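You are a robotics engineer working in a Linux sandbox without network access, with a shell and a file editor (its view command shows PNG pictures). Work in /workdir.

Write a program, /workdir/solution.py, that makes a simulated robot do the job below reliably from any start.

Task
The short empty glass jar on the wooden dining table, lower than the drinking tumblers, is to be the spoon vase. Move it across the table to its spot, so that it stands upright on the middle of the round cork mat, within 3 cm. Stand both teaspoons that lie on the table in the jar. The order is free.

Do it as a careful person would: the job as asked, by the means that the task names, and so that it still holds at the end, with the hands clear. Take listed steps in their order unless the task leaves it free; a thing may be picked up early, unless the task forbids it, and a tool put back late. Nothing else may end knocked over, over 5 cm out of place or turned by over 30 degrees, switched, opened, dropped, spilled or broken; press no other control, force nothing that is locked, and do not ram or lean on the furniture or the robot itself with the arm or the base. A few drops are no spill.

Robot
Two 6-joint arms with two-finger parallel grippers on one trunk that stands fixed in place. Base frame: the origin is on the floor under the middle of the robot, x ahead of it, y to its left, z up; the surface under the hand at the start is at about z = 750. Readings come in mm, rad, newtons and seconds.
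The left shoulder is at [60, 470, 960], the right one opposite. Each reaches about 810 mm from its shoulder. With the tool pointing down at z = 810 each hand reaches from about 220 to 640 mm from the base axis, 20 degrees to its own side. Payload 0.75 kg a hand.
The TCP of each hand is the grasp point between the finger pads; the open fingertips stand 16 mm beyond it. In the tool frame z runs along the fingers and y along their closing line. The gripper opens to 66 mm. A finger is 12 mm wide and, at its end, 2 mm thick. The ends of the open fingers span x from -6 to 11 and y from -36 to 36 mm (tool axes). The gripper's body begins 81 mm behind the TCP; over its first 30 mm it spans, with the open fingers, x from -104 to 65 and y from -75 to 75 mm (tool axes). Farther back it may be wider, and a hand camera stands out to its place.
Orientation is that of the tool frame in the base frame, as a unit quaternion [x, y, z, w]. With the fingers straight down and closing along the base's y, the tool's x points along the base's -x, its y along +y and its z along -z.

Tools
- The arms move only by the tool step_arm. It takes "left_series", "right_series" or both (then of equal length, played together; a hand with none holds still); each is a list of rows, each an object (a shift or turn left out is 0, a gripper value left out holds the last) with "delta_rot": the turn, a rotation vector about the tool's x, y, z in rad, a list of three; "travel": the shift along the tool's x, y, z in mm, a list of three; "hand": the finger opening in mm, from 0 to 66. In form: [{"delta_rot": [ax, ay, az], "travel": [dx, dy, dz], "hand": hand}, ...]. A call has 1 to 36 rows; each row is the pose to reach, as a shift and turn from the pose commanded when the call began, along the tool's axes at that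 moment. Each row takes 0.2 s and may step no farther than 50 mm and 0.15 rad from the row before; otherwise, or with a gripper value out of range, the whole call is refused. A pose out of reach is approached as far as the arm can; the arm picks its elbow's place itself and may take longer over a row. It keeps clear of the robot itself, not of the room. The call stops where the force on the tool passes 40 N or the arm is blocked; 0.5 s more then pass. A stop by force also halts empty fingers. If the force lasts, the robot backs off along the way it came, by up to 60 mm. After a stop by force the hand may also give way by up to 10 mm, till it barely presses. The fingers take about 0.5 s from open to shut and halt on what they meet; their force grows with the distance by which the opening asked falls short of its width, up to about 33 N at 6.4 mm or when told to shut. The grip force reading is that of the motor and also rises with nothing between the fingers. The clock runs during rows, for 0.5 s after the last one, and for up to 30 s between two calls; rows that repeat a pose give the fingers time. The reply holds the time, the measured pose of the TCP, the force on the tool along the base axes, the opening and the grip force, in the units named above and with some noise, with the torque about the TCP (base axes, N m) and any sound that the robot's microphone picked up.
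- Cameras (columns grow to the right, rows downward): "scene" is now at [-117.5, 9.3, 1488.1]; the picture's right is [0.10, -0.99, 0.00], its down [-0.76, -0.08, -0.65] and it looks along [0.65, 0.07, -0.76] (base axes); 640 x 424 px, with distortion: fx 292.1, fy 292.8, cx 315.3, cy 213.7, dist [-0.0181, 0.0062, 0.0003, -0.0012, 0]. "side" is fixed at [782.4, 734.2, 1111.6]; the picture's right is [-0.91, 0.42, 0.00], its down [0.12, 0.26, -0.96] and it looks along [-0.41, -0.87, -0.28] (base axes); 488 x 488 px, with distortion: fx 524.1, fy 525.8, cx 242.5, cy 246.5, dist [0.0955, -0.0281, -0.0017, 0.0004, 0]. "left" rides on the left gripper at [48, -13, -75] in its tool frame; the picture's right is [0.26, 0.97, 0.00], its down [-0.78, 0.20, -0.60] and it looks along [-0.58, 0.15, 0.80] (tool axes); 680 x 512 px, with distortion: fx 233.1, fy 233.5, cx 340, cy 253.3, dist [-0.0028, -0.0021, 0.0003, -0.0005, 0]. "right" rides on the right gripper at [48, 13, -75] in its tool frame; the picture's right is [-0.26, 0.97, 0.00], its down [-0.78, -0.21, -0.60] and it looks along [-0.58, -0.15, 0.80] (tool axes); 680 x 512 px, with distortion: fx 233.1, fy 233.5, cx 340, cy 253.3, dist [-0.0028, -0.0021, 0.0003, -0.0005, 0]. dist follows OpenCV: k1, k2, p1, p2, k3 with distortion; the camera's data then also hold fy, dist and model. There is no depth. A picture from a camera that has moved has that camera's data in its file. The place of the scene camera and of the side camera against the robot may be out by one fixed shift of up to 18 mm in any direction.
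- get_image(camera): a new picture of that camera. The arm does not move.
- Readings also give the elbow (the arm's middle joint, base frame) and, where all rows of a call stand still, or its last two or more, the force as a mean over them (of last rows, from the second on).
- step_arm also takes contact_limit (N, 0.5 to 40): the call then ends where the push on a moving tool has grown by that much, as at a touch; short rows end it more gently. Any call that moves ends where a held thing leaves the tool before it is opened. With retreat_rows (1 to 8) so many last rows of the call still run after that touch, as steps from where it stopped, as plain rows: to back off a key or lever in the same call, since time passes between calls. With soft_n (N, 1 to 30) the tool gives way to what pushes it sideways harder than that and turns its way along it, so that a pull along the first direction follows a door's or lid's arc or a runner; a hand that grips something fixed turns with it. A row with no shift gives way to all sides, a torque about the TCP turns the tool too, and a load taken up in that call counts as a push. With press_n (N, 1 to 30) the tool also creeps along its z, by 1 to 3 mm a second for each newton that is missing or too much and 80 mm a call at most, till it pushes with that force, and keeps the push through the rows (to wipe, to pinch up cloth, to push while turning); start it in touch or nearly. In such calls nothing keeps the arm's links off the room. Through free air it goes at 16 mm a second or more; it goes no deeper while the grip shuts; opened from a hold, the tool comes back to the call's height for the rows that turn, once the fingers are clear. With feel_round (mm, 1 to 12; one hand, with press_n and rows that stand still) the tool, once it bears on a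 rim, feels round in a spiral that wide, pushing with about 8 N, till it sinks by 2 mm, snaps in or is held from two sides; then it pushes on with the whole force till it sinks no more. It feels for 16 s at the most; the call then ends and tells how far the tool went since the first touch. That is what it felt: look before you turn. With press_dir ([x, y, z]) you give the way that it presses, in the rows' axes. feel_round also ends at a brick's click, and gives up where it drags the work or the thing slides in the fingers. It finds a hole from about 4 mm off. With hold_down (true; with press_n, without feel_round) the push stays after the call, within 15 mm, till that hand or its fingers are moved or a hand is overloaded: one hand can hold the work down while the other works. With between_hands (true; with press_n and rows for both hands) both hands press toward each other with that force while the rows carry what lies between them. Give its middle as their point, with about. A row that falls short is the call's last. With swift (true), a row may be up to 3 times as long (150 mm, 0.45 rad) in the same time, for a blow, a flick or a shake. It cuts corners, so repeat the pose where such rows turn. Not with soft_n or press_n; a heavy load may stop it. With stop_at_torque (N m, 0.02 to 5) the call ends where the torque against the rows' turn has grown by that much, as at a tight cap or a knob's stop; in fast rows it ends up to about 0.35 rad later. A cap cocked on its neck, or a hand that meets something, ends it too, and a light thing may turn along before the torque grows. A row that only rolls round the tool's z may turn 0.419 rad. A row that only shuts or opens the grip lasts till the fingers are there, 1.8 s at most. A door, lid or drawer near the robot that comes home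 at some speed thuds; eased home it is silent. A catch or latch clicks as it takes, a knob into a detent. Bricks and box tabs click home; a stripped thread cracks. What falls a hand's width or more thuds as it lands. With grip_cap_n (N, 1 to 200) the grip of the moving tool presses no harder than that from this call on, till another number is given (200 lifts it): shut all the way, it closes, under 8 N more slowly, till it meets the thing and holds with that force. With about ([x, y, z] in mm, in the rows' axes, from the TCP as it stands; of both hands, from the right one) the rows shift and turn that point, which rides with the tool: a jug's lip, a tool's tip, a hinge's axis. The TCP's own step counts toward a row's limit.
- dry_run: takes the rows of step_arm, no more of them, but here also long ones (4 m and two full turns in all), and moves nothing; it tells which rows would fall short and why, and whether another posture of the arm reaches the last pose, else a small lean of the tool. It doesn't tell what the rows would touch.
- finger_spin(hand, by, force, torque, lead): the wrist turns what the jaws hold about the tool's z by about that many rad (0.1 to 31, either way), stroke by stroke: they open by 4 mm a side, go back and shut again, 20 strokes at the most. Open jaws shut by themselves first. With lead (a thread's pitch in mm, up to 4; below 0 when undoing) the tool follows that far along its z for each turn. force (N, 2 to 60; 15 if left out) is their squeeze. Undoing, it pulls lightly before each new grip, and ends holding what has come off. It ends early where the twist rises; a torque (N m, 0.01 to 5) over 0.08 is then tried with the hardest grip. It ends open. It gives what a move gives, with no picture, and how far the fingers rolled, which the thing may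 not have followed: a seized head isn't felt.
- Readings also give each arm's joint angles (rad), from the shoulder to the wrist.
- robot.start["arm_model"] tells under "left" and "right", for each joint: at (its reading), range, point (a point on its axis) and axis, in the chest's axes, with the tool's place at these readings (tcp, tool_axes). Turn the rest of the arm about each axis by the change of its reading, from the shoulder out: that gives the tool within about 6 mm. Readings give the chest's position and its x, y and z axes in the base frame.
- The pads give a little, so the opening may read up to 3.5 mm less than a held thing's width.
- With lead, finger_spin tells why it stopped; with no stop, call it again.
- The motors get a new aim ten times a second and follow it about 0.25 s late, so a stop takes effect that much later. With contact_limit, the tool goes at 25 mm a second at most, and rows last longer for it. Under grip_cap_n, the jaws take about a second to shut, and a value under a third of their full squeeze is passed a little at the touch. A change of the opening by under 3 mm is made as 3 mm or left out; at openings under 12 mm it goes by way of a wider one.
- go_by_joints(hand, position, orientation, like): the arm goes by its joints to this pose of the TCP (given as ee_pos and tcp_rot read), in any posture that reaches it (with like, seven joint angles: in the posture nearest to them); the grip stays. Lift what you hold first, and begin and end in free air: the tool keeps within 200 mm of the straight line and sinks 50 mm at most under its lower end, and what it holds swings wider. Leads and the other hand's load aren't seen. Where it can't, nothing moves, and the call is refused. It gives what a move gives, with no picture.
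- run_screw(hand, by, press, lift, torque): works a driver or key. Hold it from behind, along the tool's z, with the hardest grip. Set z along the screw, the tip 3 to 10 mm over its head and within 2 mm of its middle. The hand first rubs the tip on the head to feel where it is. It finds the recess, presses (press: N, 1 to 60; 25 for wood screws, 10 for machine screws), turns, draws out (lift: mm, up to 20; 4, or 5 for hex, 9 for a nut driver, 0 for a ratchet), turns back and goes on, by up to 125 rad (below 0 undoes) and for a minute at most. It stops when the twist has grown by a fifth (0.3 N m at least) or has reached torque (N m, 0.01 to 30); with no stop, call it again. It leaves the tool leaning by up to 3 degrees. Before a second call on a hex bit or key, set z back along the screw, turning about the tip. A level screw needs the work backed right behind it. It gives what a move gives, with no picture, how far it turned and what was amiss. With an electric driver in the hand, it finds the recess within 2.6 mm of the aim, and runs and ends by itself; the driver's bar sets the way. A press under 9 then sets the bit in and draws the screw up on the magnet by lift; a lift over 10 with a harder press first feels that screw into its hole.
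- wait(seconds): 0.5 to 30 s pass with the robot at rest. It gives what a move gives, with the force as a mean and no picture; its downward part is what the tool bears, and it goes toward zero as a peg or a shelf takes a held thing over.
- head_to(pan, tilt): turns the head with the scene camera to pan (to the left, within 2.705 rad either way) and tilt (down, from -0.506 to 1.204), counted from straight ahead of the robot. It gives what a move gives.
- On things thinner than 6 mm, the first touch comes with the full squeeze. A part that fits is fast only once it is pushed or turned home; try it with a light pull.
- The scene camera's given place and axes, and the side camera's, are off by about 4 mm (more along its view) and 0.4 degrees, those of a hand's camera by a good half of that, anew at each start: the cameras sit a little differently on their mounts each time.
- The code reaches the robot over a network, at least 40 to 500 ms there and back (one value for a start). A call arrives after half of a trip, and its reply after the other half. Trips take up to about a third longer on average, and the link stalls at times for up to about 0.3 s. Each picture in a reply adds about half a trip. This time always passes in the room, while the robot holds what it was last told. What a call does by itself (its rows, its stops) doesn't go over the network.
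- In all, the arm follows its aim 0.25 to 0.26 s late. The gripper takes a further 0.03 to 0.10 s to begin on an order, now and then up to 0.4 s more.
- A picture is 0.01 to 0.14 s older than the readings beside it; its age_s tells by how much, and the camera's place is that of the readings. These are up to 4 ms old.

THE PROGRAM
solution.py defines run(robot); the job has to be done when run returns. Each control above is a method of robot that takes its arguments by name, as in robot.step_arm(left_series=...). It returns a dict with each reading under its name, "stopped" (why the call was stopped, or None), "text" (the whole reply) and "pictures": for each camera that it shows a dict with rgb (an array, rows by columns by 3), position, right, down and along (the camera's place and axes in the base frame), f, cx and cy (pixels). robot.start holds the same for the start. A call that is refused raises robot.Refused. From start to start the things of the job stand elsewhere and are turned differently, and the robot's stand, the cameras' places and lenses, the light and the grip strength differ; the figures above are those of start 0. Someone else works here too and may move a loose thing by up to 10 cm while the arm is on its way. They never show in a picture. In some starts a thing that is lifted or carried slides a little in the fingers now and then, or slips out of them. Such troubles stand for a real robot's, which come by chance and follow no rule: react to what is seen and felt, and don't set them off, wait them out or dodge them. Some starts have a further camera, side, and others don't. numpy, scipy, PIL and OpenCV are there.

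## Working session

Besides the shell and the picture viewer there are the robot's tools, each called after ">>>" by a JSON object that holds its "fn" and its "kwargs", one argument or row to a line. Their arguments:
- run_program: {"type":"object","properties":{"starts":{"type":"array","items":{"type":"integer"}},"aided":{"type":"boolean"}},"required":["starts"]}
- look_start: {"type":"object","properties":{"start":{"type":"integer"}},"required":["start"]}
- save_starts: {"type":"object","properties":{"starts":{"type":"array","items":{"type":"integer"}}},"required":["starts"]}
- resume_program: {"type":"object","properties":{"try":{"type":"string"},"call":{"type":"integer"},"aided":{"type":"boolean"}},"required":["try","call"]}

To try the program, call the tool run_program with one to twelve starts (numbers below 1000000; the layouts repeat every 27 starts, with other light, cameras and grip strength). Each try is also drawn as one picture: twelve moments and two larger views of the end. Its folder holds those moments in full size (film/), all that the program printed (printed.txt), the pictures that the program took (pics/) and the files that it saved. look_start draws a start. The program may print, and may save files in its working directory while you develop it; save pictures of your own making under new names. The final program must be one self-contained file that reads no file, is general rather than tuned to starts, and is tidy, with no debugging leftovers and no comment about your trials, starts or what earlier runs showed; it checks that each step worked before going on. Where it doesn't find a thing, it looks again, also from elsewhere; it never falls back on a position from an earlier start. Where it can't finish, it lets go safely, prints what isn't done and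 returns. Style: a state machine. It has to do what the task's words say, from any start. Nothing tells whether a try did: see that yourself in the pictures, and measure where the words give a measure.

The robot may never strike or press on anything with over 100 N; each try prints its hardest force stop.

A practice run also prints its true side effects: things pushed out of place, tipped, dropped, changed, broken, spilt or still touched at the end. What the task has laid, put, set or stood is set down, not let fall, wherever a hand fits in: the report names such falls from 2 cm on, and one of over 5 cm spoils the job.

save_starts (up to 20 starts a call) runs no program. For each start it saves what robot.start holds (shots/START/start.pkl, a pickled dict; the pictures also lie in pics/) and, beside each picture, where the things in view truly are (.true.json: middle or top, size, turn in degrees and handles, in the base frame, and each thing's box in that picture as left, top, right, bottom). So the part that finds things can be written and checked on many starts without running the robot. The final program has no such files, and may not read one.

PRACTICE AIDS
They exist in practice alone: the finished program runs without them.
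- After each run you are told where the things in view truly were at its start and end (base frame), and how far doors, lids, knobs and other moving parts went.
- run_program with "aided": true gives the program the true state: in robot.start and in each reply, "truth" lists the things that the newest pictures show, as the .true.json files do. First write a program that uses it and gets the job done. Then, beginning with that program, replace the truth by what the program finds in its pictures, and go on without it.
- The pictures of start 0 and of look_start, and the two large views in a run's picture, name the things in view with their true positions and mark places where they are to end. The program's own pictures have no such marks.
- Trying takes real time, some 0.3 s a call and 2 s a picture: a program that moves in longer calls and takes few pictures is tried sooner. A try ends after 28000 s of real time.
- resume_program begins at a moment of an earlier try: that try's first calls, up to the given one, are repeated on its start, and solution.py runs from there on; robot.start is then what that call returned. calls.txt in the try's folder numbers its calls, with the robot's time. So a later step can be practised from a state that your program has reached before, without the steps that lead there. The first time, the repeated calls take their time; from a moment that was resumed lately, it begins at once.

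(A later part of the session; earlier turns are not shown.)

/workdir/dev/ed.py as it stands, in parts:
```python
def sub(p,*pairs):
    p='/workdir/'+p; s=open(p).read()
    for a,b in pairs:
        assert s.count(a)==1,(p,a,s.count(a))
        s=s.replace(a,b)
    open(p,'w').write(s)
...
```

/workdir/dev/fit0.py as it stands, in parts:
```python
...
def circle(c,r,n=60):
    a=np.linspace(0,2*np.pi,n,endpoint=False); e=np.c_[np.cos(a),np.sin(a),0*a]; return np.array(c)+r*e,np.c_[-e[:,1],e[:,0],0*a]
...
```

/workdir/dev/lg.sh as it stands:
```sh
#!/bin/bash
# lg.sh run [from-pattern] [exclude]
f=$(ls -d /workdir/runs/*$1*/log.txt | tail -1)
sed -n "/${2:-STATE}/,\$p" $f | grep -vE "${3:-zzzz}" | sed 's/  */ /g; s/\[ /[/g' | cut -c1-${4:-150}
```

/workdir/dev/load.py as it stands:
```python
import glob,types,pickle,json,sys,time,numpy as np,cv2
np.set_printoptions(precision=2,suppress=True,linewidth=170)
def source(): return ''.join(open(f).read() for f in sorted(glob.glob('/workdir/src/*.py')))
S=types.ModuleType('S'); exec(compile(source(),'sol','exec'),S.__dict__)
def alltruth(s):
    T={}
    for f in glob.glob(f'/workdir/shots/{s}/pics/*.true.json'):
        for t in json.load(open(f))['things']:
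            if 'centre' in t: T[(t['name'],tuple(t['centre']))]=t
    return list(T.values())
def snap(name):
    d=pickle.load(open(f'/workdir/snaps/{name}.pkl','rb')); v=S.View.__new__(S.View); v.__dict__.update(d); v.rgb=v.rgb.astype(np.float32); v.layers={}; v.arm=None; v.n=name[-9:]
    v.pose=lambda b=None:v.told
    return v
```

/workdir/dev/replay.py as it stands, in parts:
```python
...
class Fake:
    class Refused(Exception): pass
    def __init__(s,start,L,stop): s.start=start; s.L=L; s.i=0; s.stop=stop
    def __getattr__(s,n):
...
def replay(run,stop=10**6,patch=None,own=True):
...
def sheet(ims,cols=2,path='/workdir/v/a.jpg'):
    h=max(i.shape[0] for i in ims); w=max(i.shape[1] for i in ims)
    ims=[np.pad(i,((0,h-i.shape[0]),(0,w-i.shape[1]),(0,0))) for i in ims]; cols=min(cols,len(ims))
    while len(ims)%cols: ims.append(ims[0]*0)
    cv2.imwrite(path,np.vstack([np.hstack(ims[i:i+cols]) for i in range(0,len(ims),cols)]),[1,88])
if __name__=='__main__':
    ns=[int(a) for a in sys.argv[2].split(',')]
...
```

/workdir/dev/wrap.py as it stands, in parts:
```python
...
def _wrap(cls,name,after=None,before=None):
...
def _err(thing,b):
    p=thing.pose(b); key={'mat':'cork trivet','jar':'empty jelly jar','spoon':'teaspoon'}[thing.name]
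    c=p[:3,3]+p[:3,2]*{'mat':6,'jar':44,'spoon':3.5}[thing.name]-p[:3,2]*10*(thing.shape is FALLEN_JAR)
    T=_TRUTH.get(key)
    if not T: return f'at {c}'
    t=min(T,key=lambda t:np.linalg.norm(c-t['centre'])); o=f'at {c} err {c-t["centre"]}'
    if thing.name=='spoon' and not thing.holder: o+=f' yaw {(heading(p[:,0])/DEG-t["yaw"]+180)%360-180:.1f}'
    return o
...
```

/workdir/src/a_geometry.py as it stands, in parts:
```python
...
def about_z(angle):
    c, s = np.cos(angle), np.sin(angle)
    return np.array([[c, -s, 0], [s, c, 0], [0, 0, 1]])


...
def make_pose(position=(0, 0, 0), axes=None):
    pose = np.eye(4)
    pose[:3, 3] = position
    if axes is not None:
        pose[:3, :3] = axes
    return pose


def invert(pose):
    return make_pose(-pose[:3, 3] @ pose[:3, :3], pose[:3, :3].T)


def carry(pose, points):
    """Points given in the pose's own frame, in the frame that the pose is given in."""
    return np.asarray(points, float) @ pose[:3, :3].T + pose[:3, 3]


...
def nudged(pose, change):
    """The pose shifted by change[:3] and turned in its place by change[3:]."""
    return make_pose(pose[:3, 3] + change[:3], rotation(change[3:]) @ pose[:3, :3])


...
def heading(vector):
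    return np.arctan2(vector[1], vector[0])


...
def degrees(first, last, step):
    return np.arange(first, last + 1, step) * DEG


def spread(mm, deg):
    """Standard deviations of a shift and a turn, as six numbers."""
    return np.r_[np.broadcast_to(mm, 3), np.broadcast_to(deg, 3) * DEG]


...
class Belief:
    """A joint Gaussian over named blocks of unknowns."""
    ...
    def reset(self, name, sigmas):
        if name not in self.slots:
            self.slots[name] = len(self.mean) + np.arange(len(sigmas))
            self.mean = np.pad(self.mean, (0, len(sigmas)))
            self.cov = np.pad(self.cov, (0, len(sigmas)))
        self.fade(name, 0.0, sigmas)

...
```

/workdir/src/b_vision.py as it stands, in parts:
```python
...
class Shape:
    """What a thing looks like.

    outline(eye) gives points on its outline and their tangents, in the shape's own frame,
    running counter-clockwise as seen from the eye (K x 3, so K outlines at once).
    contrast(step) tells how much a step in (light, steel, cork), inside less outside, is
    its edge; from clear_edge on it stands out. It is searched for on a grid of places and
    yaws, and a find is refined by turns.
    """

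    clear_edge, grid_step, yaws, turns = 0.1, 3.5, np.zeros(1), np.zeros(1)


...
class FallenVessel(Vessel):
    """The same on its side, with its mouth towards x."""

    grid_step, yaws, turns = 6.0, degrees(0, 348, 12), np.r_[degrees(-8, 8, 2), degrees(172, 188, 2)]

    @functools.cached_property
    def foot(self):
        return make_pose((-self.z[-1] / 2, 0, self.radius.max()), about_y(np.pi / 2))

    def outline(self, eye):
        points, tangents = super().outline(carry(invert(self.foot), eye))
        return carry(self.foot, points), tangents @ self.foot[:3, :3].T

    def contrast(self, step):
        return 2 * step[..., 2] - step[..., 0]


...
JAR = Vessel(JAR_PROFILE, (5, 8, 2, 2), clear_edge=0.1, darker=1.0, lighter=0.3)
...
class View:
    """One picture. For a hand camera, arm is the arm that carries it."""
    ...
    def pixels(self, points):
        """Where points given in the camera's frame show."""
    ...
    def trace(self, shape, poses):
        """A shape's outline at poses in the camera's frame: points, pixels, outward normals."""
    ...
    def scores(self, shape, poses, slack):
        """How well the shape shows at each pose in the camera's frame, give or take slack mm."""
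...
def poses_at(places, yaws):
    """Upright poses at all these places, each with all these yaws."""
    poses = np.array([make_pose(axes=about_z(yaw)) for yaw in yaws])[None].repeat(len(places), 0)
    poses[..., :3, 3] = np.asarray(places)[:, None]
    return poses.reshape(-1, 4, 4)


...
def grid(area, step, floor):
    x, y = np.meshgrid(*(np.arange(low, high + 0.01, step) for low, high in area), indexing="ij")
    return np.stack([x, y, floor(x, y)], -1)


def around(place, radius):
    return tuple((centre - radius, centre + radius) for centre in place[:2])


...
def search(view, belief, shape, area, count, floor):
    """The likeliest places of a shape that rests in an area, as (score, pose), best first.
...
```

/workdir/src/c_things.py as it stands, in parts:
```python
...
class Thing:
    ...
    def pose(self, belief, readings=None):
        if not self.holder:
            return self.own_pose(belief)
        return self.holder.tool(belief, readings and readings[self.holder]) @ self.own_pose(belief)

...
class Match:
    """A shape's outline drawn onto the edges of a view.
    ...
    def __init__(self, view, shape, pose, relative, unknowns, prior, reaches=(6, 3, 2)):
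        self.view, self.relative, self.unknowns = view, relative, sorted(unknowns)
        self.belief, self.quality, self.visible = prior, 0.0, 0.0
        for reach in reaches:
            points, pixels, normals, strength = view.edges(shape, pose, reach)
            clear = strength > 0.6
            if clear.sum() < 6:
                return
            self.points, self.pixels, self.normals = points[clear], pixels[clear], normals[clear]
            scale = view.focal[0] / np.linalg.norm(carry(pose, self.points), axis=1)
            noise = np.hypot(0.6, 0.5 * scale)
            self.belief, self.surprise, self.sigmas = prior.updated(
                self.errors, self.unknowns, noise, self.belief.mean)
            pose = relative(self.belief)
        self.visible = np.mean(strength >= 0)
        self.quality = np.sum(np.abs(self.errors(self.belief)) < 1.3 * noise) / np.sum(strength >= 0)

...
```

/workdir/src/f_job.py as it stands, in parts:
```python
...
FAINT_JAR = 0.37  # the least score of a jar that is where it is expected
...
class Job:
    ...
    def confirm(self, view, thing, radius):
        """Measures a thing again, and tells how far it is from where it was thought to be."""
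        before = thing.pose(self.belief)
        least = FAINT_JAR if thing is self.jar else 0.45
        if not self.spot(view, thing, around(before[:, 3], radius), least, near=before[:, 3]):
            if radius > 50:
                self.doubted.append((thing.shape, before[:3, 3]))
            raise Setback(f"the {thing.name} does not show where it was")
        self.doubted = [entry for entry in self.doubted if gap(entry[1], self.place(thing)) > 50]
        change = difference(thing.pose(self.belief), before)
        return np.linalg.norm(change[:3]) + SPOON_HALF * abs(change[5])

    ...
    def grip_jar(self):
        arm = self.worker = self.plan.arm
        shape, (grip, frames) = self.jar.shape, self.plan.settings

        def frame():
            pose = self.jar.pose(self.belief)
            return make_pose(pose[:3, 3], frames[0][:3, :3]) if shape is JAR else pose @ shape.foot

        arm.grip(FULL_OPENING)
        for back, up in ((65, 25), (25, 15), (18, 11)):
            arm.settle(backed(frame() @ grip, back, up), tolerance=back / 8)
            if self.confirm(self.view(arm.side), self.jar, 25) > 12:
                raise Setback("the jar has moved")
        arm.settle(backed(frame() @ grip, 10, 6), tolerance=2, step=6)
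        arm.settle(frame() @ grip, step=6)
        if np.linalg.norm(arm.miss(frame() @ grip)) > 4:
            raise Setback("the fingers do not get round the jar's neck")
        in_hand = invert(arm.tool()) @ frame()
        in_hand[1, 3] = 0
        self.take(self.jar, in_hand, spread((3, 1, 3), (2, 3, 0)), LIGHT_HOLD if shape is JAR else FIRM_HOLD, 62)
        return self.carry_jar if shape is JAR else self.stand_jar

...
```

```bash
cd /workdir && for r in 34 37 38 51 52; do echo == $r; grep -E "SETBACK|touch|grip right 53|plan the jar" runs/018_start$r/log.txt | cut -c1-110 | head -14; done; dev/lg.sh 018_start37 "STATE approach_jar" "move|swing" 130 | head -12;  dev/lg.sh 018_start34 "STATE carry_jar" "zz" 130 | head -24
```

```text
== 34
  62.7 #22   plan the jar right cost 6.9 [45, 0, 66, 54] [  -6   16  104   51   58 -100]
  71.8 #25   plan the jar right cost 6.3 [45, 0, 66, 54] [  -6   16  104   51   58 -100]
  82.7 #35     grip right 53.0 56.3 F 16.5
 107.9 #49   touch True [-2.6 -0.6 -1.1]
== 37
  64.2 #21   plan the jar right cost 1.4 [24, 0, 43, 45] [ -2 -10 122  21  54 -59]
  71.8 #24   plan the jar right cost 1.1 [24, 0, 43, 45] [ -2 -10 121  21  54 -59]
  77.6 #29 SETBACK the jar does not show where it was
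  88.7 #35   plan the jar right cost 1.3 [24, 0, 33, 45] [-12 -12 123  21  55 -60]
 102.3 #38   plan the jar right cost 1.1 [24, 0, 33, 45] [-12 -12 123  22  55 -60]
 115.8 #49     grip right 53.0 55.6 F 12.5
 139.9 #60   touch True [-0.5 -1.6 -1.9]
== 38
  62.3 #21   plan the jar right cost 1.3 [31, 0, 28, 40] [  6  12  98  19  38 -30]
  69.3 #24   plan the jar right cost 1.0 [31, 0, 28, 40] [  5  12  98  19  38 -30]
  82.9 #36     grip right 53.0 55.9 F 13.6
 105.2 #47   touch True [-0.8 -1.6 -1.6]
== 51
  61.8 #21   plan the jar right cost 1.0 [24, 0, 19, 47] [ 18   5 104   0  48  -1]
  69.2 #24   plan the jar right cost 0.8 [24, 0, 19, 47] [ 18   6 103   0  48  -1]
  80.5 #34     grip right 53.0 55.7 F 16.8
 100.5 #44   touch True [-0.1  0.6 -8.4]
== 52
  63.3 #21   plan the jar right cost 1.5 [24, 0, 50, 47] [  7  -9 121  18  51 -57]
  71.0 #24   plan the jar right cost 1.2 [24, 0, 50, 47] [  7  -9 121  18  51 -57]
  88.2 #39     grip right 53.0 56.5 F 16.1
 109.2 #49   touch True [-1.1 -2.4 -2.4]
 64.2 #21 STATE approach_jar
 64.2 #21 plan the jar right cost 1.4 [24, 0, 43, 45] [-2 -10 122 21 54 -59]
 71.8 #23 grip right 66.0 66.1 F 0.2
 71.8 #24 search right jar 0.62@450,-379 0.21@485,-352 0.19@433,-316
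 71.8 #24 track right jar True q0.79 v1.00 at [448.7 -381. 794.1] err [2.7 -0. 0.1] 
 71.8 #24 plan the jar right cost 1.1 [24, 0, 43, 45] [-2 -10 121 21 54 -59]
 71.8 #24 STATE grip_jar
 73.7 #25 grip right 66.0 66.1 F 0.0
 75.4 #27 search right jar 0.57@448,-381 0.18@473,-363 0.14@421,-363
 75.4 #27 track right jar True q0.88 v1.00 at [448.8 -381. 794.1] err [2.8 -0. 0.1] 
 77.6 #29 search right jar 0.16@418,-399 0.16@418,-399 0.16@438,-391
 77.6 #29 SETBACK the jar does not show where it was
 82.7 #35 STATE carry_jar
 84.2 #36 move r [560 -285 866] miss [2. 0.9 5.8] rot0.7 lag [3 47 7 -1 -9 -12] w56.3
 85.2 #37 move r [561 -284 871] miss [1.5 0.3 1. ] rot0.8 lag [1 48 12 -14 -1 2] w56.3
 90.2 #38 move r [461 -107 871] miss [0.2 1.4 1.7] rot0.4 lag [-5 6 17 13 5 -22] w56.3
 95.5 #39 move r [479 113 866] miss [0.4 0.6 6. ] rot0.9 lag [-3 15 13 7 2 -6] w55.5
 96.5 #40 move r [478 112 863] miss [1.8 1.3 9. ] rot0.8 lag [-3 58 11 -7 2 6] w55.5
 97.4 #41 move r [477 112 866] miss [2.9 1.3 5.7] rot1.2 lag [-1 61 19 1 5 1] w55.5
 98.4 #42 move r [480 112 872] miss [0.3 0.6 0.4] rot0.8 lag [2 61 16 -2 14 2] w55.5
 98.4 #42 STATE set_jar
 98.4 #42 plan a place to look from left cost 1.4 [-40, 40] [41 -11 128 -2 22 0]
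 103.0 #43 swing left [362.6 215. 981.9] dq [-3 -8 -3 18 3 -11] w66.0
 103.0 #44 search left mat 0.81@482,115 0.24@380,237 0.24@494,63
 103.0 #44 track left mat True q1.00 v1.00 at [482.1 114.9 755.9] err [-0.9 1.9 -0.1] 
 104.1 #45 move r [480 112 867] miss [0.5 1.2 5.5] rot0.3 lag [2 8 12 6 1 1] w55.5
 105.1 #46 move r [481 112 857] miss [-0.6 1. 6.1] rot0.6 lag [2 16 7 0 9 0] w55.5
 106.0 #47 move r [482 113 855] miss [-1.7 0.1 -2.3] rot0.4 lag [1 3 -1 -11 7 8] w55.5
 107.0 #48 move r [483 113 855] miss [-2.6 -0.5 -3.7] rot1.0 lag [-6 -1 5 -3 -12 -2] w55.5
 107.9 #49 touch True [-2.6 -0.6 -1.1]
 109.7 #50 grip right 66.0 65.5 F 0.1
 111.0 #51 move r [473 99 879] miss [-0.3 -0.8 1. ] rot0.5 lag [-1 56 -7 5 9 -5] w65.5
 112.8 #52 move r [453 72 944] miss [1. 0.6 -1.7] rot0.2 lag [-1 52 -6 6 3 -8] w65.5
 112.8 #53 search left jar 0.59@483,114 0.26@509,96 0.19@460,128
 112.8 #53 track left jar True q0.79 v1.00 at [484.3 113.3 806.1] err [-0.7 2.3 0.1] 
 112.8 #53 STATE survey
```

```bash
cd /workdir && cat > dev/mk_fal.py <<'E'
from replay import *
import io,contextlib
run=sys.argv[1]; got={}
def patch(M):
    def searched(r,v,b,shape,area,n,fl):
        if shape is M.FALLEN_JAR and v.n not in got and v.truth.get('empty jelly jar'):
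            t=v.truth['empty jelly jar'][0]['centre']
            q=M.carry(M.invert(v.pose(b)),t); px=v.pixels(q)
            if t[2]<788 and q[2]>30 and -60<px[0]<740 and -150<px[1]<330 and not any(g['true'].tolist()==t and np.abs(g['told']-v.pose(b)).max()<12 for g in got.values()):
                got[v.n]=dict(name=v.name,rgb=v.rgb.astype(np.uint8),free=(v.free>.5),focal=v.focal,centre=v.centre,distortion=v.distortion,told=v.pose(b),true=np.array(t,float),n=f'{run[2]}_{run[-2:]}_{v.n}')
    M._wrap(None,'search',searched)
    old=[]
    def fresh(r,v,*a,**k):
        for o in old[:-3]: o.layers.clear()
        old.append(v)
    M._wrap(M.View,'__init__',fresh)
with contextlib.redirect_stdout(io.StringIO()): replay(run,int(sys.argv[2]),patch)
pickle.dump(list(got.values()),open(f'/workdir/dev/fal/{run}.pkl','wb')); print(run,len(got))
E
mkdir -p dev/fal; time (printf '%s\n' "017_start44 80" "017_start48 120" "017_start52 125" "017_start53 85" "017_start56 125" "017_start51 70" "016_start44 141" "016_start45 72" "016_start49 90" "016_start50 80" "016_start43 70" | xargs -P2 -L1 timeout 500 python3 dev/mk_fal.py)
```

```text
017_start44 3
017_start48 10
017_start52 10
017_start53 3
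017_start51 4
017_start56 9
016_start44 8
016_start45 4
016_start49 4
016_start50 4
016_start43 4
real	3m4.444s
user	5m52.485s
sys	0m8.399s
```

```bash
cd /workdir && ls dev/fal && cat > dev/t_fal4.py <<'E'
from replay import *
import os
def fals():
    for f in sorted(glob.glob('/workdir/dev/fal/*.pkl')):
        for d in pickle.load(open(f,'rb')):
            v=S.View.__new__(S.View); v.__dict__.update(d); v.rgb=v.rgb.astype(np.float32); v.free=v.free.astype(np.float32); v.layers={}; v.arm=None; v.pose=lambda b=None,v=v:v.told; v.unknowns=lambda:set(); v.key=(f,tuple(v.true))
            yield v
VS=list(fals())
def best(v,sh,c0,r,step,yaws,slack=3.):
    P=S.poses_at(S.grid(S.around(c0,r),step,S.bare_table).reshape(-1,3),yaws)
    s=v.scores(sh,S.invert(v.told)@P,slack).reshape(-1,len(yaws)); i=s.argmax(); return s.max(0),P[i]
if not os.path.exists('dev/fal_yaw.pkl'):
    Y={}; yaws=S.degrees(0,357,3)
    for v in VS: Y[v.key]=Y.get(v.key,0)+best(v,S.FALLEN_JAR,v.true,12,3,yaws)[0]**2; v.layers={}
    pickle.dump({k:yaws[y.argmax()] for k,y in Y.items()},open('dev/fal_yaw.pkl','wb'))
Y=pickle.load(open('dev/fal_yaw.pkl','rb'))
for v in VS: v.p=S.make_pose((*v.true[:2],750),S.about_z(Y[v.key]))
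if __name__=='__main__':
    ims=[]
    for v in VS:
        s,p=best(v,S.FALLEN_JAR,v.true,14,2,Y[v.key]+S.degrees(-4,4,2)); v.layers={}
        q=S.carry(S.invert(v.told),v.true); c=v.pixels(q); r=min(int(75*v.focal[0]/np.linalg.norm(q)*1.2),230)
        px=v.trace(S.FALLEN_JAR,(S.invert(v.told)@p)[None])[1][0]
        im=np.pad((v.rgb[...,::-1]).astype(np.uint8),((400,400),(400,400),(0,0)))[int(c[1])+400-r:int(c[1])+400+r,int(c[0])+400-r:int(c[0])+400+r]
        im=cv2.resize(im,(170,170),interpolation=cv2.INTER_AREA if r>85 else cv2.INTER_CUBIC)
        for a in px: cv2.circle(im,tuple(((a+.5-c.astype(int)+r)*85/r).astype(int).tolist()),0,(0,255,0),-1)
        cv2.putText(im,f'{v.n} {s.max():.2f}',(2,12),0,.42,(0,255,255)); ims.append(im)
    sheet(ims,10)
E
time python3 dev/t_fal4.py
```

```text
016_start43.pkl
016_start44.pkl
016_start45.pkl
016_start49.pkl
016_start50.pkl
017_start44.pkl
017_start48.pkl
017_start51.pkl
017_start52.pkl
017_start53.pkl
017_start56.pkl
real	0m10.607s
user	0m15.754s
sys	0m1.814s
```

View /workdir/v/a.jpg

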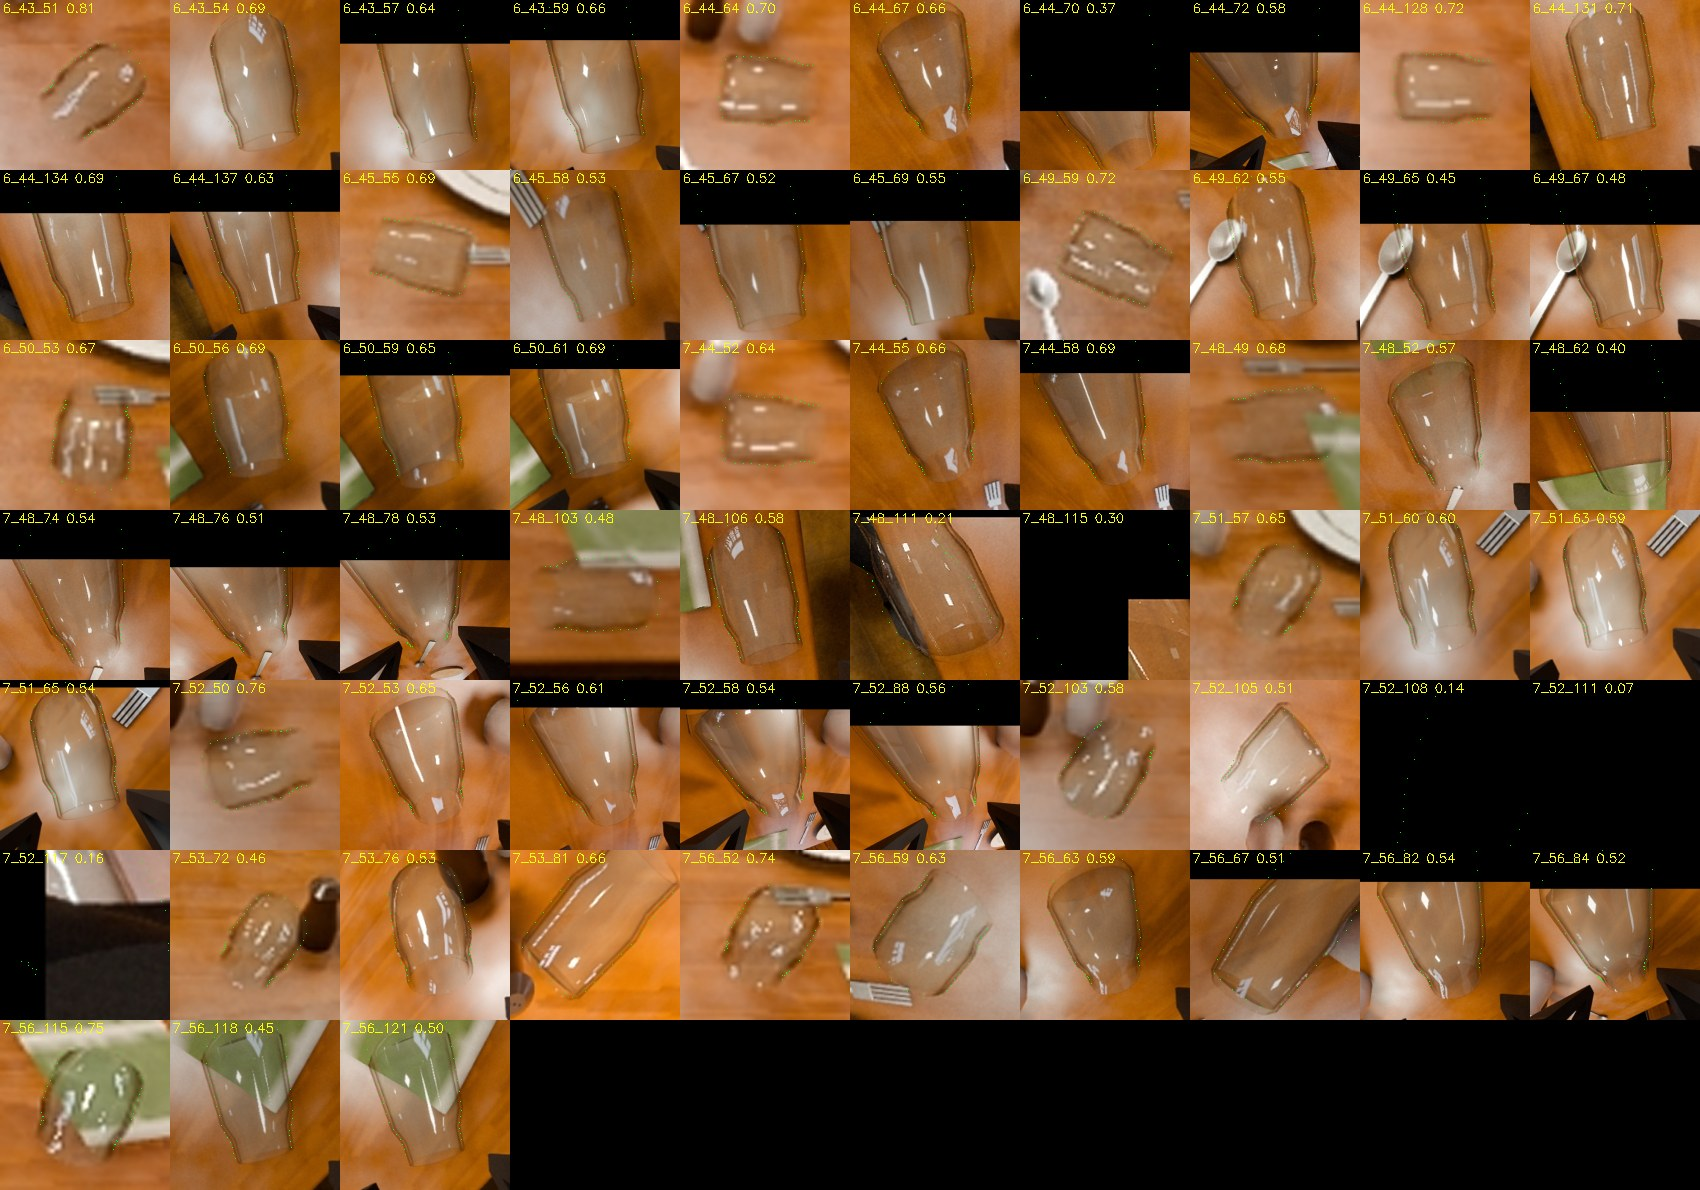

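```bash
cd /workdir && cat > dev/t_fal5.py <<'E'
from t_fal4 import *
import copy
BAD={'6_44_70','7_48_62','7_48_111','7_48_115','7_52_108','7_52_111','7_52_117'}
VS=[v for v in VS if v.n not in BAD]
L=lambda s:s[...,0]; C=lambda s:s[...,2]; P0=lambda x:np.maximum(x,0)
def mk(f,ce,counts=(3,7,3,3)):
    sh=S.FallenVessel(S.JAR_PROFILE,counts,ce); sh.contrast=f; return sh
def fit(v,sh,p,reaches=(6,3,2)):
    b=S.Belief(); b.reset('cam',S.spread(2,.4)); b.reset('jar',S.LOOSE_LYING)
    rel=lambda s:S.invert(S.nudged(v.told,s['cam']))@S.nudged(p,s['jar'])
    m=S.Match(v,sh,rel(b),rel,{'cam','jar'},b,reaches); q=v.told@rel(m.belief)
    return m,q
def err(v,q):
    d=v.p[:3,:3].T@(q[:3,3]-v.p[:3,3]); return np.r_[d[:2],(S.heading(q[:,0])-S.heading(v.p[:,0])+np.pi)%(2*np.pi)/S.DEG-180]
if __name__=='__main__':
    VAR={'now':S.FALLEN_JAR,'dark.1':mk(lambda s:np.maximum(-L(s),.3*L(s)),.1),'dark.06':mk(lambda s:-L(s),.06),'-l+c':mk(lambda s:C(s)-L(s),.06),'d+c':mk(lambda s:P0(C(s))+P0(-L(s)),.06)}
    R=[]
    for v in VS:
        s,p=best(v,S.FALLEN_JAR,v.true,14,2,Y[v.key]+S.degrees(-4,4,2)); row=[]
        close=v.name!='scene' and np.linalg.norm(v.told[:3,3]-v.true)<170
        F=S.search(v,None,S.FALLEN_JAR,S.around(v.true,25 if close else 130),3,S.bare_table)
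        e=err(v,F[0][1]); ok=np.all(np.abs(e)<(16,10,10))
        for sh in VAR.values():
            m,q=fit(v,sh,p); row.append((m.quality,*err(v,q)))
        R.append(row); v.layers={}
        print(f'{v.n:9}{v.name[0]} true {s.max():.2f} found {F[0][0]:.2f}{" " if ok else "!"}',*[f'| {r[0]:.2f} {r[1]:3.0f} {r[2]:3.0f} {r[3]:3.0f}' for r in row])
    R=np.array(R)
    for i,k in enumerate(VAR): print(k,np.percentile(R[:,i,0],[0,10,25,50]),np.sqrt((R[:,i,1:]**2).mean(0)))
E
time python3 dev/t_fal5.py
```

```text
6_43_51  s true 0.81 found 0.81  | 1.00   7   5  -2 | 0.88   5   5  -1 | 0.91   6   5  -1 | 1.00   7   5  -2 | 0.94   8   5  -1
6_43_54  r true 0.69 found 0.69  | 0.75   8   1  -1 | 0.78   8   1  -2 | 0.81   8   2  -2 | 0.88   8   1  -2 | 0.84   8   1  -2
6_43_57  r true 0.64 found 0.65  | 1.00   2   4  -2 | 1.00   2   4  -2 | 1.00   2   4  -2 | 1.00   2   4  -2 | 1.00   2   4  -2
6_43_59  r true 0.66 found 0.67  | 0.95   2   4  -2 | 1.00   2   4  -2 | 1.00   2   4  -2 | 0.95   2   4  -2 | 1.00   2   4  -2
6_44_64  s true 0.70 found 0.70  | 0.84   3   1   1 | 0.78  -0  -3   2 | 0.78   1  -3   2 | 0.78   1  -2   1 | 0.91   2  -3   2
6_44_67  r true 0.66 found 0.63  | 0.91  -4  -1   1 | 0.78  -4  -1   1 | 0.75  -4  -1   1 | 0.78  -4  -1   1 | 0.78  -4  -1   1
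6_44_72  r true 0.58 found 0.58  | 1.00  -9  -1   1 | 0.89  -9  -1   1 | 0.95  -9  -1   1 | 1.00  -9  -1   1 | 1.00  -9  -1   1
6_44_128 s true 0.72 found 0.72  | 0.94   3   2   1 | 0.91   0  -0  -0 | 0.94   0  -0  -0 | 0.94   1   0   0 | 0.94   0  -0  -0
6_44_131 r true 0.71 found 0.70  | 0.81  -1   0   0 | 0.75  -1   0  -1 | 0.81  -1   0  -1 | 0.81  -1   0  -0 | 0.78  -1   0  -1
6_44_134 r true 0.69 found 0.67  | 1.00  -3   2   0 | 1.00  -3   2  -0 | 1.00  -3   2  -0 | 1.00  -3   2   0 | 1.00  -3   2  -0
6_44_137 r true 0.63 found 0.49  | 1.00  -5   2  -0 | 1.00  -5   2  -0 | 1.00  -5   2  -0 | 1.00  -5   2  -0 | 1.00  -5   2  -0
6_45_55  s true 0.69 found 0.69  | 0.88   8  -4  -2 | 0.88   8  -3  -3 | 0.88   8  -3  -3 | 0.94   8  -4  -3 | 0.91   8  -3  -2
6_45_58  r true 0.53 found 0.52  | 0.78   3  -3   0 | 0.84   1  -4   0 | 0.56   3  -4   0 | 0.59   5  -5   0 | 0.56   5  -4   1
6_45_67  r true 0.52 found 0.52  | 0.81   3  -6   4 | 0.67   4  -6   4 | 0.67   4  -6   4 | 0.73   4  -6   4 | 0.76   3  -6   4
6_45_69  r true 0.55 found 0.53  | 0.68   5  -5   3 | 0.68   4  -5   3 | 0.64   4  -5   3 | 0.68   4  -5   3 | 0.68   4  -5   3
6_49_59  s true 0.72 found 0.72  | 0.97   8   1   1 | 0.84   9   0  -0 | 0.88   9   0   0 | 0.91   8   0   1 | 0.94   8  -0   1
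6_49_62  r true 0.55 found 0.55  | 0.62   6  -1  -1 | 0.62   6  -1  -1 | 0.72   6  -1  -1 | 0.66   6  -1  -1 | 0.81   6  -1  -1
6_49_65  r true 0.45 found 0.45  | 0.59   5   1  -3 | 1.00   2   1  -1 | 1.00   2   1  -1 | 0.57   4   1  -3 | 1.00   2   1  -1
6_49_67  r true 0.48 found 0.33! | 0.95   3   1  -1 | 0.95   3   1  -1 | 0.95   3   1  -1 | 0.95   3   1  -1 | 0.95   3   1  -1
6_50_53  s true 0.67 found 0.67  | 0.94  -1  -4   1 | 0.78  10  -4  -0 | 0.75  -9  -3  -0 | 0.91  -5  -3   0 | 0.94  -3  -3   0
6_50_56  r true 0.69 found 0.70  | 0.72  -4  -4  -0 | 0.50  -4  -4   0 | 0.38  -5  -4   1 | 0.59  -5  -4   0 | 0.69  -5  -4   0
6_50_59  r true 0.65 found 0.64  | 1.00  -7  -4  -0 | 0.91 -13  -3  -0 | 0.91 -13  -3  -0 | 0.95  -7  -4  -0 | 0.91  -9  -4   0
6_50_61  r true 0.69 found 0.71  | 0.88  -9  -4   0 | 0.71 -13  -3   2 | 0.71 -13  -3   2 | 0.79  -9  -4  -0 | 0.96 -10  -4   0
7_44_52  s true 0.64 found 0.64  | 0.81   6   0   1 | 0.72   3  -2   4 | 0.81   3  -2   4 | 0.84   4  -2   1 | 0.84   5  -1   5
7_44_55  r true 0.66 found 0.66  | 0.78   2   0   2 | 0.75   2   0   2 | 0.75   2   0   2 | 0.75   2   0   2 | 0.75   2   0   2
7_44_58  r true 0.69 found 0.62  | 1.00 -10  -1   1 | 1.00  -9  -0   2 | 1.00  -9  -0   2 | 1.00  -9  -0   2 | 1.00  -9  -0   2
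7_48_49  s true 0.68 found 0.68  | 0.94   0  -4  -1 | 0.59   4  -4  -3 | 0.66   4  -4  -3 | 0.84   1  -3  -2 | 0.88   3  -4  -3
7_48_52  r true 0.57 found 0.57  | 0.69  11  -3  -0 | 0.78  10  -4   0 | 0.78  10  -4   0 | 0.81  10  -4   0 | 0.78  10  -4   0
7_48_74  r true 0.54 found 0.57  | 1.00  -2  -3  -0 | 0.59   2  -4  -4 | 0.59   2  -4  -4 | 0.64   3  -4  -4 | 0.64   2  -4  -4
7_48_76  r true 0.51 found 0.47  | 0.95  -2  -7   0 | 1.00  -2  -7   0 | 1.00  -2  -7   0 | 1.00  -2  -7   0 | 1.00  -2  -7   0
7_48_78  r true 0.53 found 0.54  | 0.52  20  -8  -2 | 0.58  15  -7  -1 | 0.67  23  -7  -2 | 0.56  21  -7  -2 | 0.52  17  -7  -1
7_48_103 s true 0.48 found 0.49! | 0.78   2  -4  -2 | 0.75   7  -3  -3 | 0.81   7  -3  -2 | 0.91   5  -4  -3 | 0.81   5  -3  -2
7_48_106 r true 0.58 found 0.58  | 0.75   8  -8  -1 | 0.47   5  -7  -1 | 0.47   5  -7  -2 | 0.53   6  -8  -1 | 0.66   6  -7  -2
7_51_57  s true 0.65 found 0.64  | 0.91  -1  -4  -0 | 0.50 -21  -4  -4 | 0.50 -21  -4  -4 | 0.91   1  -4  -1 | 1.00   4  -4  -1
7_51_60  r true 0.60 found 0.53! | 0.69  -7  -9  -3 | 0.62  -2  -9  -0 | 0.62  -2  -9  -1 | 0.62  -2  -9  -0 | 0.69  -2  -9  -0
7_51_63  r true 0.59 found 0.58  | 0.84  -6  -6  -0 | 0.53  -1  -8  -1 | 0.56  -2  -7  -1 | 0.72  -4  -6  -0 | 0.59  -3  -7   0
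7_51_65  r true 0.54 found 0.54  | 0.90  -8  -6  -0 | 0.90  -8  -6  -0 | 0.90  -8  -6  -0 | 0.90  -8  -6  -0 | 0.90  -8  -6  -0
7_52_50  s true 0.76 found 0.76  | 0.94   2  -1   0 | 0.84   3  -2   2 | 0.84   3  -2   2 | 0.91   2  -2   1 | 0.94   3  -2   2
7_52_53  r true 0.65 found 0.62  | 0.81  -1  -0   0 | 0.81  -1  -0   0 | 0.84  -1  -1   0 | 0.84  -1  -1   0 | 0.88  -1  -1   0
7_52_56  r true 0.61 found 0.57  | 0.92  -7  -0   0 | 0.88  -7  -1   0 | 0.88  -7  -0   0 | 0.96  -7  -1   1 | 0.92  -7  -0   0
7_52_58  r true 0.54 found 0.55! | 0.57   9   3   0 | 0.55  13   2  -1 | 0.69  13   2  -1 | 0.66  12   2  -1 | 0.48  11   2  -2
7_52_88  r true 0.56 found 0.56  | 0.48  11   3  -2 | 0.58   8   3  -4 | 0.54   7   3  -3 | 0.62  12   3  -1 | 0.50   9   3  -3
7_52_103 s true 0.58 found 0.58  | 0.84   3   1   1 | 0.72   2   1   0 | 0.72   2   1   0 | 0.81   2   0   0 | 0.78   2  -0  -1
7_52_105 r true 0.51 found 0.51  | 0.62   8   1  -3 | 0.56   7   1   0 | 0.56   7   1   0 | 0.44   7   1  -1 | 0.59   7   0   2
7_53_72  s true 0.46 found 0.45! | 0.84   5   9   1 | 0.78   7   8   2 | 0.81   6   9   1 | 0.84   4   9   1 | 0.84   7   8   2
7_53_76  r true 0.53 found 0.46! | 0.69   4   6   1 | 0.53   1   5   3 | 0.56   3   6   1 | 0.56   3   6   1 | 0.78   5   7  -0
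7_53_81  r true 0.66 found 0.66! | 0.69   8  11   0 | 0.50   9  12  -0 | 0.62   8  12  -1 | 0.78   5  12  -0 | 0.66   9  12   0
7_56_52  s true 0.74 found 0.75  | 0.97   2  -1   2 | 1.00   2  -1   2 | 1.00   2  -1   2 | 1.00   2  -1   2 | 1.00   1  -1   2
7_56_59  r true 0.63 found 0.65  | 0.59   0   1   0 | 0.69  -2   1   1 | 0.53  -1   1   1 | 0.59  -1   1   1 | 0.66  -1   1   0
7_56_63  r true 0.59 found 0.58  | 0.66   1  -4   1 | 0.78  -1  -2   2 | 0.78  -1  -2   2 | 0.78   1  -4   1 | 0.56   0  -3   1
7_56_67  r true 0.51 found 0.50  | 0.65   3  -7  -5 | 0.54   3  -7  -4 | 0.62   3  -7  -4 | 0.50   4  -6  -4 | 0.64   5  -5  -0
7_56_82  r true 0.54 found 0.57  | 0.70  -7  -3   4 | 0.92  -4  -3   1 | 0.96  -4  -3   1 | 0.96  -4  -3   1 | 0.96  -4  -3   1
7_56_84  r true 0.52 found 0.57  | 0.76   4  -3  -1 | 0.64   4  -3  -1 | 0.64   4  -3  -1 | 0.72   4  -3  -1 | 0.76   3  -2  -2
7_56_115 s true 0.75 found 0.75  | 0.97  -1  -1   0 | 0.78  -1  -2  -2 | 0.78   1  -2  -1 | 0.91   1  -2  -0 | 0.94  -2  -2  -2
7_56_118 r true 0.45 found 0.47! | 0.66  -2  -1  -3 | 0.72  -4  -2  -0 | 0.62  -2  -1  -2 | 0.66  -2  -1  -3 | 0.59  -1  -1  -1
7_56_121 r true 0.50 found 0.50  | 0.61 -10  -2  -3 | 0.63  -1  -2  -3 | 0.50  -1  -2  -2 | 0.69  -0  -2  -3 | 0.70  -1  -2  -3
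now [0.48 0.62 0.69 0.83] [6.22 4.14 1.71]
dark.1 [0.47 0.53 0.62 0.78] [6.64 4.12 1.88]
dark.06 [0.38 0.55 0.62 0.78] [6.96 4.14 1.84]
-l+c [0.44 0.58 0.66 0.81] [6.03 4.17 1.57]
d+c [0.48 0.59 0.69 0.84] [5.86 4.1  1.73]
real	0m42.899s
user	1m4.377s
sys	0m2.067s
```

```bash
cd /workdir && python3 - <<'E'
import sys; sys.path.insert(0,'dev')
from ed import *
sub('src/b_vision.py',
('''    its edge; from clear_edge on it stands out. It is searched for on a grid of places and
    yaws, and a find is refined by turns.
    """

    clear_edge, grid_step, yaws, turns = 0.1, 3.5, np.zeros(1), np.zeros(1)
''','''    its edge; from clear_edge on it stands out. The outline is right to within roughness.
    It is searched for on a grid of places and yaws, and a find is refined by turns.
    """

    clear_edge, roughness = 0.1, 0.5
    grid_step, yaws, turns = 3.5, np.zeros(1), np.zeros(1)
'''),
('''    grid_step, yaws, turns = 6.0, degrees(0, 348, 12), np.r_[degrees(-8, 8, 2), degrees(172, 188, 2)]
''','''    roughness = 0.9
    grid_step, yaws, turns = 5.0, degrees(0, 350, 10), np.r_[degrees(-8, 8, 2), degrees(172, 188, 2)]
'''))
sub('src/c_things.py',("np.hypot(0.6, 0.5 * scale)","np.hypot(0.6, shape.roughness * scale)"))
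sub('src/f_job.py',
("least = FAINT_JAR if thing is self.jar else 0.45","least = FAINT_JAR if thing.shape is JAR else 0.45"),
("for back, up in ((65, 25), (25, 15), (18, 11)):","for back, up in ((65, 25), (25, 15), (18, 11)) if shape is JAR else ((65, 25), (50, 20)):"),
("self.jar, 25) > 12:","self.jar, 25) > 16:"))
E
cat > /tmp/x.py <<'E'
import sys; sys.path.insert(0,'/workdir/dev')
from t_fal5 import *
Q=[]; t0=time.time()
for v in VS:
    close=v.name!='scene' and np.linalg.norm(v.told[:3,3]-v.true)<170
    F=S.search(v,None,S.FALLEN_JAR,S.around(v.true,25 if close else 130),3,S.bare_table); out=[]
    for s,p in F:
        m,q=fit(v,S.FALLEN_JAR,p); e=err(v,q); out.append((s,m.quality,np.all(np.abs(e)<(16,14,10)),e))
    v.layers={}
    Q.append(out[0][1])
    if not out[0][2] or out[0][1]<.65 or out[0][0]<.47 or any(not o[2] and o[0]>.45 and o[1]>.6 for o in out): print(v.n,v.name[0],round(np.linalg.norm(v.told[:3,3]-v.true)),*[f'| {s:.2f} q{q:.2f} {"ok" if ok else e.round()}' for s,q,ok,e in out])
print(np.percentile(Q,[0,10,25,50]),time.time()-t0)
E
python3 /tmp/x.py
```

```text
6_43_51 s 943 | 0.82 q1.00 ok | 0.58 q0.81 [-18.   6. 178.] | 0.31 q0.50 [ 43.  -4. 157.]
6_44_131 r 213 | 0.65 q0.84 ok | 0.54 q0.62 [ -96. -146.   48.] | 0.48 q0.59 [ -69. -125.   39.]
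6_45_55 s 967 | 0.70 q0.88 ok | 0.46 q0.93 [ -52. -125.  140.] | 0.45 q0.60 [-22.  -0. 171.]
6_50_53 s 963 | 0.67 q0.94 ok | 0.58 q0.94 ok | 0.49 q0.66 [-19.  -4. 179.]
6_50_56 r 209 | 0.66 q0.84 ok | 0.51 q0.66 [ -21. -134.  -75.] | 0.41 q0.67 [  71. -122.  115.]
6_50_59 r 175 | 0.63 q1.00 ok | 0.46 q0.62 [ -12. -130.  -68.] | 0.42 q0.81 [ -31.   -5. -179.]
7_48_49 s 1024 | 0.69 q0.94 ok | 0.48 q0.93 [ -59. -110.  169.] | 0.47 q0.82 [-90. -29. 169.]
7_48_76 r 102 | 0.45 q0.91 ok | 0.36 q0.68 [-11.  -6. 180.] | 0.24 q0.50 [-15.  17.  83.]
7_48_78 r 92 | 0.54 q0.92 ok | 0.46 q0.78 [ -19.   -4. -180.] | 0.27 q0.00 [-23.  34.  88.]
7_48_103 s 946 | 0.50 q0.79 [ -48. -116.   91.] | 0.48 q0.00 [-59. -86. 168.] | 0.48 q0.90 [ 64. 100.  -5.]
7_48_106 r 210 | 0.60 q0.91 ok | 0.55 q0.72 [  64.   63. -180.] | 0.51 q0.72 [-73. -94. 170.]
7_51_57 s 1016 | 0.64 q0.81 [-26.  -3. 177.] | 0.62 q0.91 ok | 0.46 q0.93 [-136.   11.   55.]
7_51_63 r 190 | 0.45 q0.56 [ -32.   -6. -180.] | 0.43 q0.71 [-129.   30.   70.] | 0.42 q0.93 [-138.    6.   54.]
7_52_56 r 154 | 0.54 q0.81 ok | 0.46 q0.67 [ -23.   -1. -180.] | 0.07 q0.16 [ 19. -22.  63.]
7_52_88 r 103 | 0.50 q0.74 [16.  1.  2.] | 0.42 q0.88 [ -26.    4. -179.] | 0.14 q0.00 [ 19. -28.  18.]
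7_52_103 s 946 | 0.57 q0.75 [ -21.   -0. -177.] | 0.57 q0.84 ok | 0.40 q0.58 [  83.   73. -148.]
7_53_72 s 988 | 0.46 q0.84 ok | 0.46 q0.59 [ -85.   58. -171.] | 0.42 q0.58 [-52.  84.  71.]
7_53_76 r 223 | 0.50 q0.75 ok | 0.45 q0.61 [ -58.   60. -165.] | 0.36 q0.62 [-94.  56.  -7.]
7_56_52 s 1021 | 0.76 q0.97 ok | 0.64 q0.72 [ -23.   -2. -179.] | 0.45 q0.00 [-155.  -20.  -63.]
7_56_67 r 217 | 0.51 q0.68 [-103.  104.  -48.] | 0.49 q0.77 ok | 0.45 q0.68 [  46. -118.  101.]
7_56_84 r 109 | 0.44 q0.82 ok | 0.43 q0.78 [-26.  -1. 175.] | 0.25 q0.45 [  5.  31. -84.]
7_56_118 r 212 | 0.46 q0.78 ok | 0.46 q0.58 [ -53.   -0. -130.] | 0.41 q0.50 [-77. -25.  40.]
[0.56 0.72 0.78 0.87] 58.23248267173767
```

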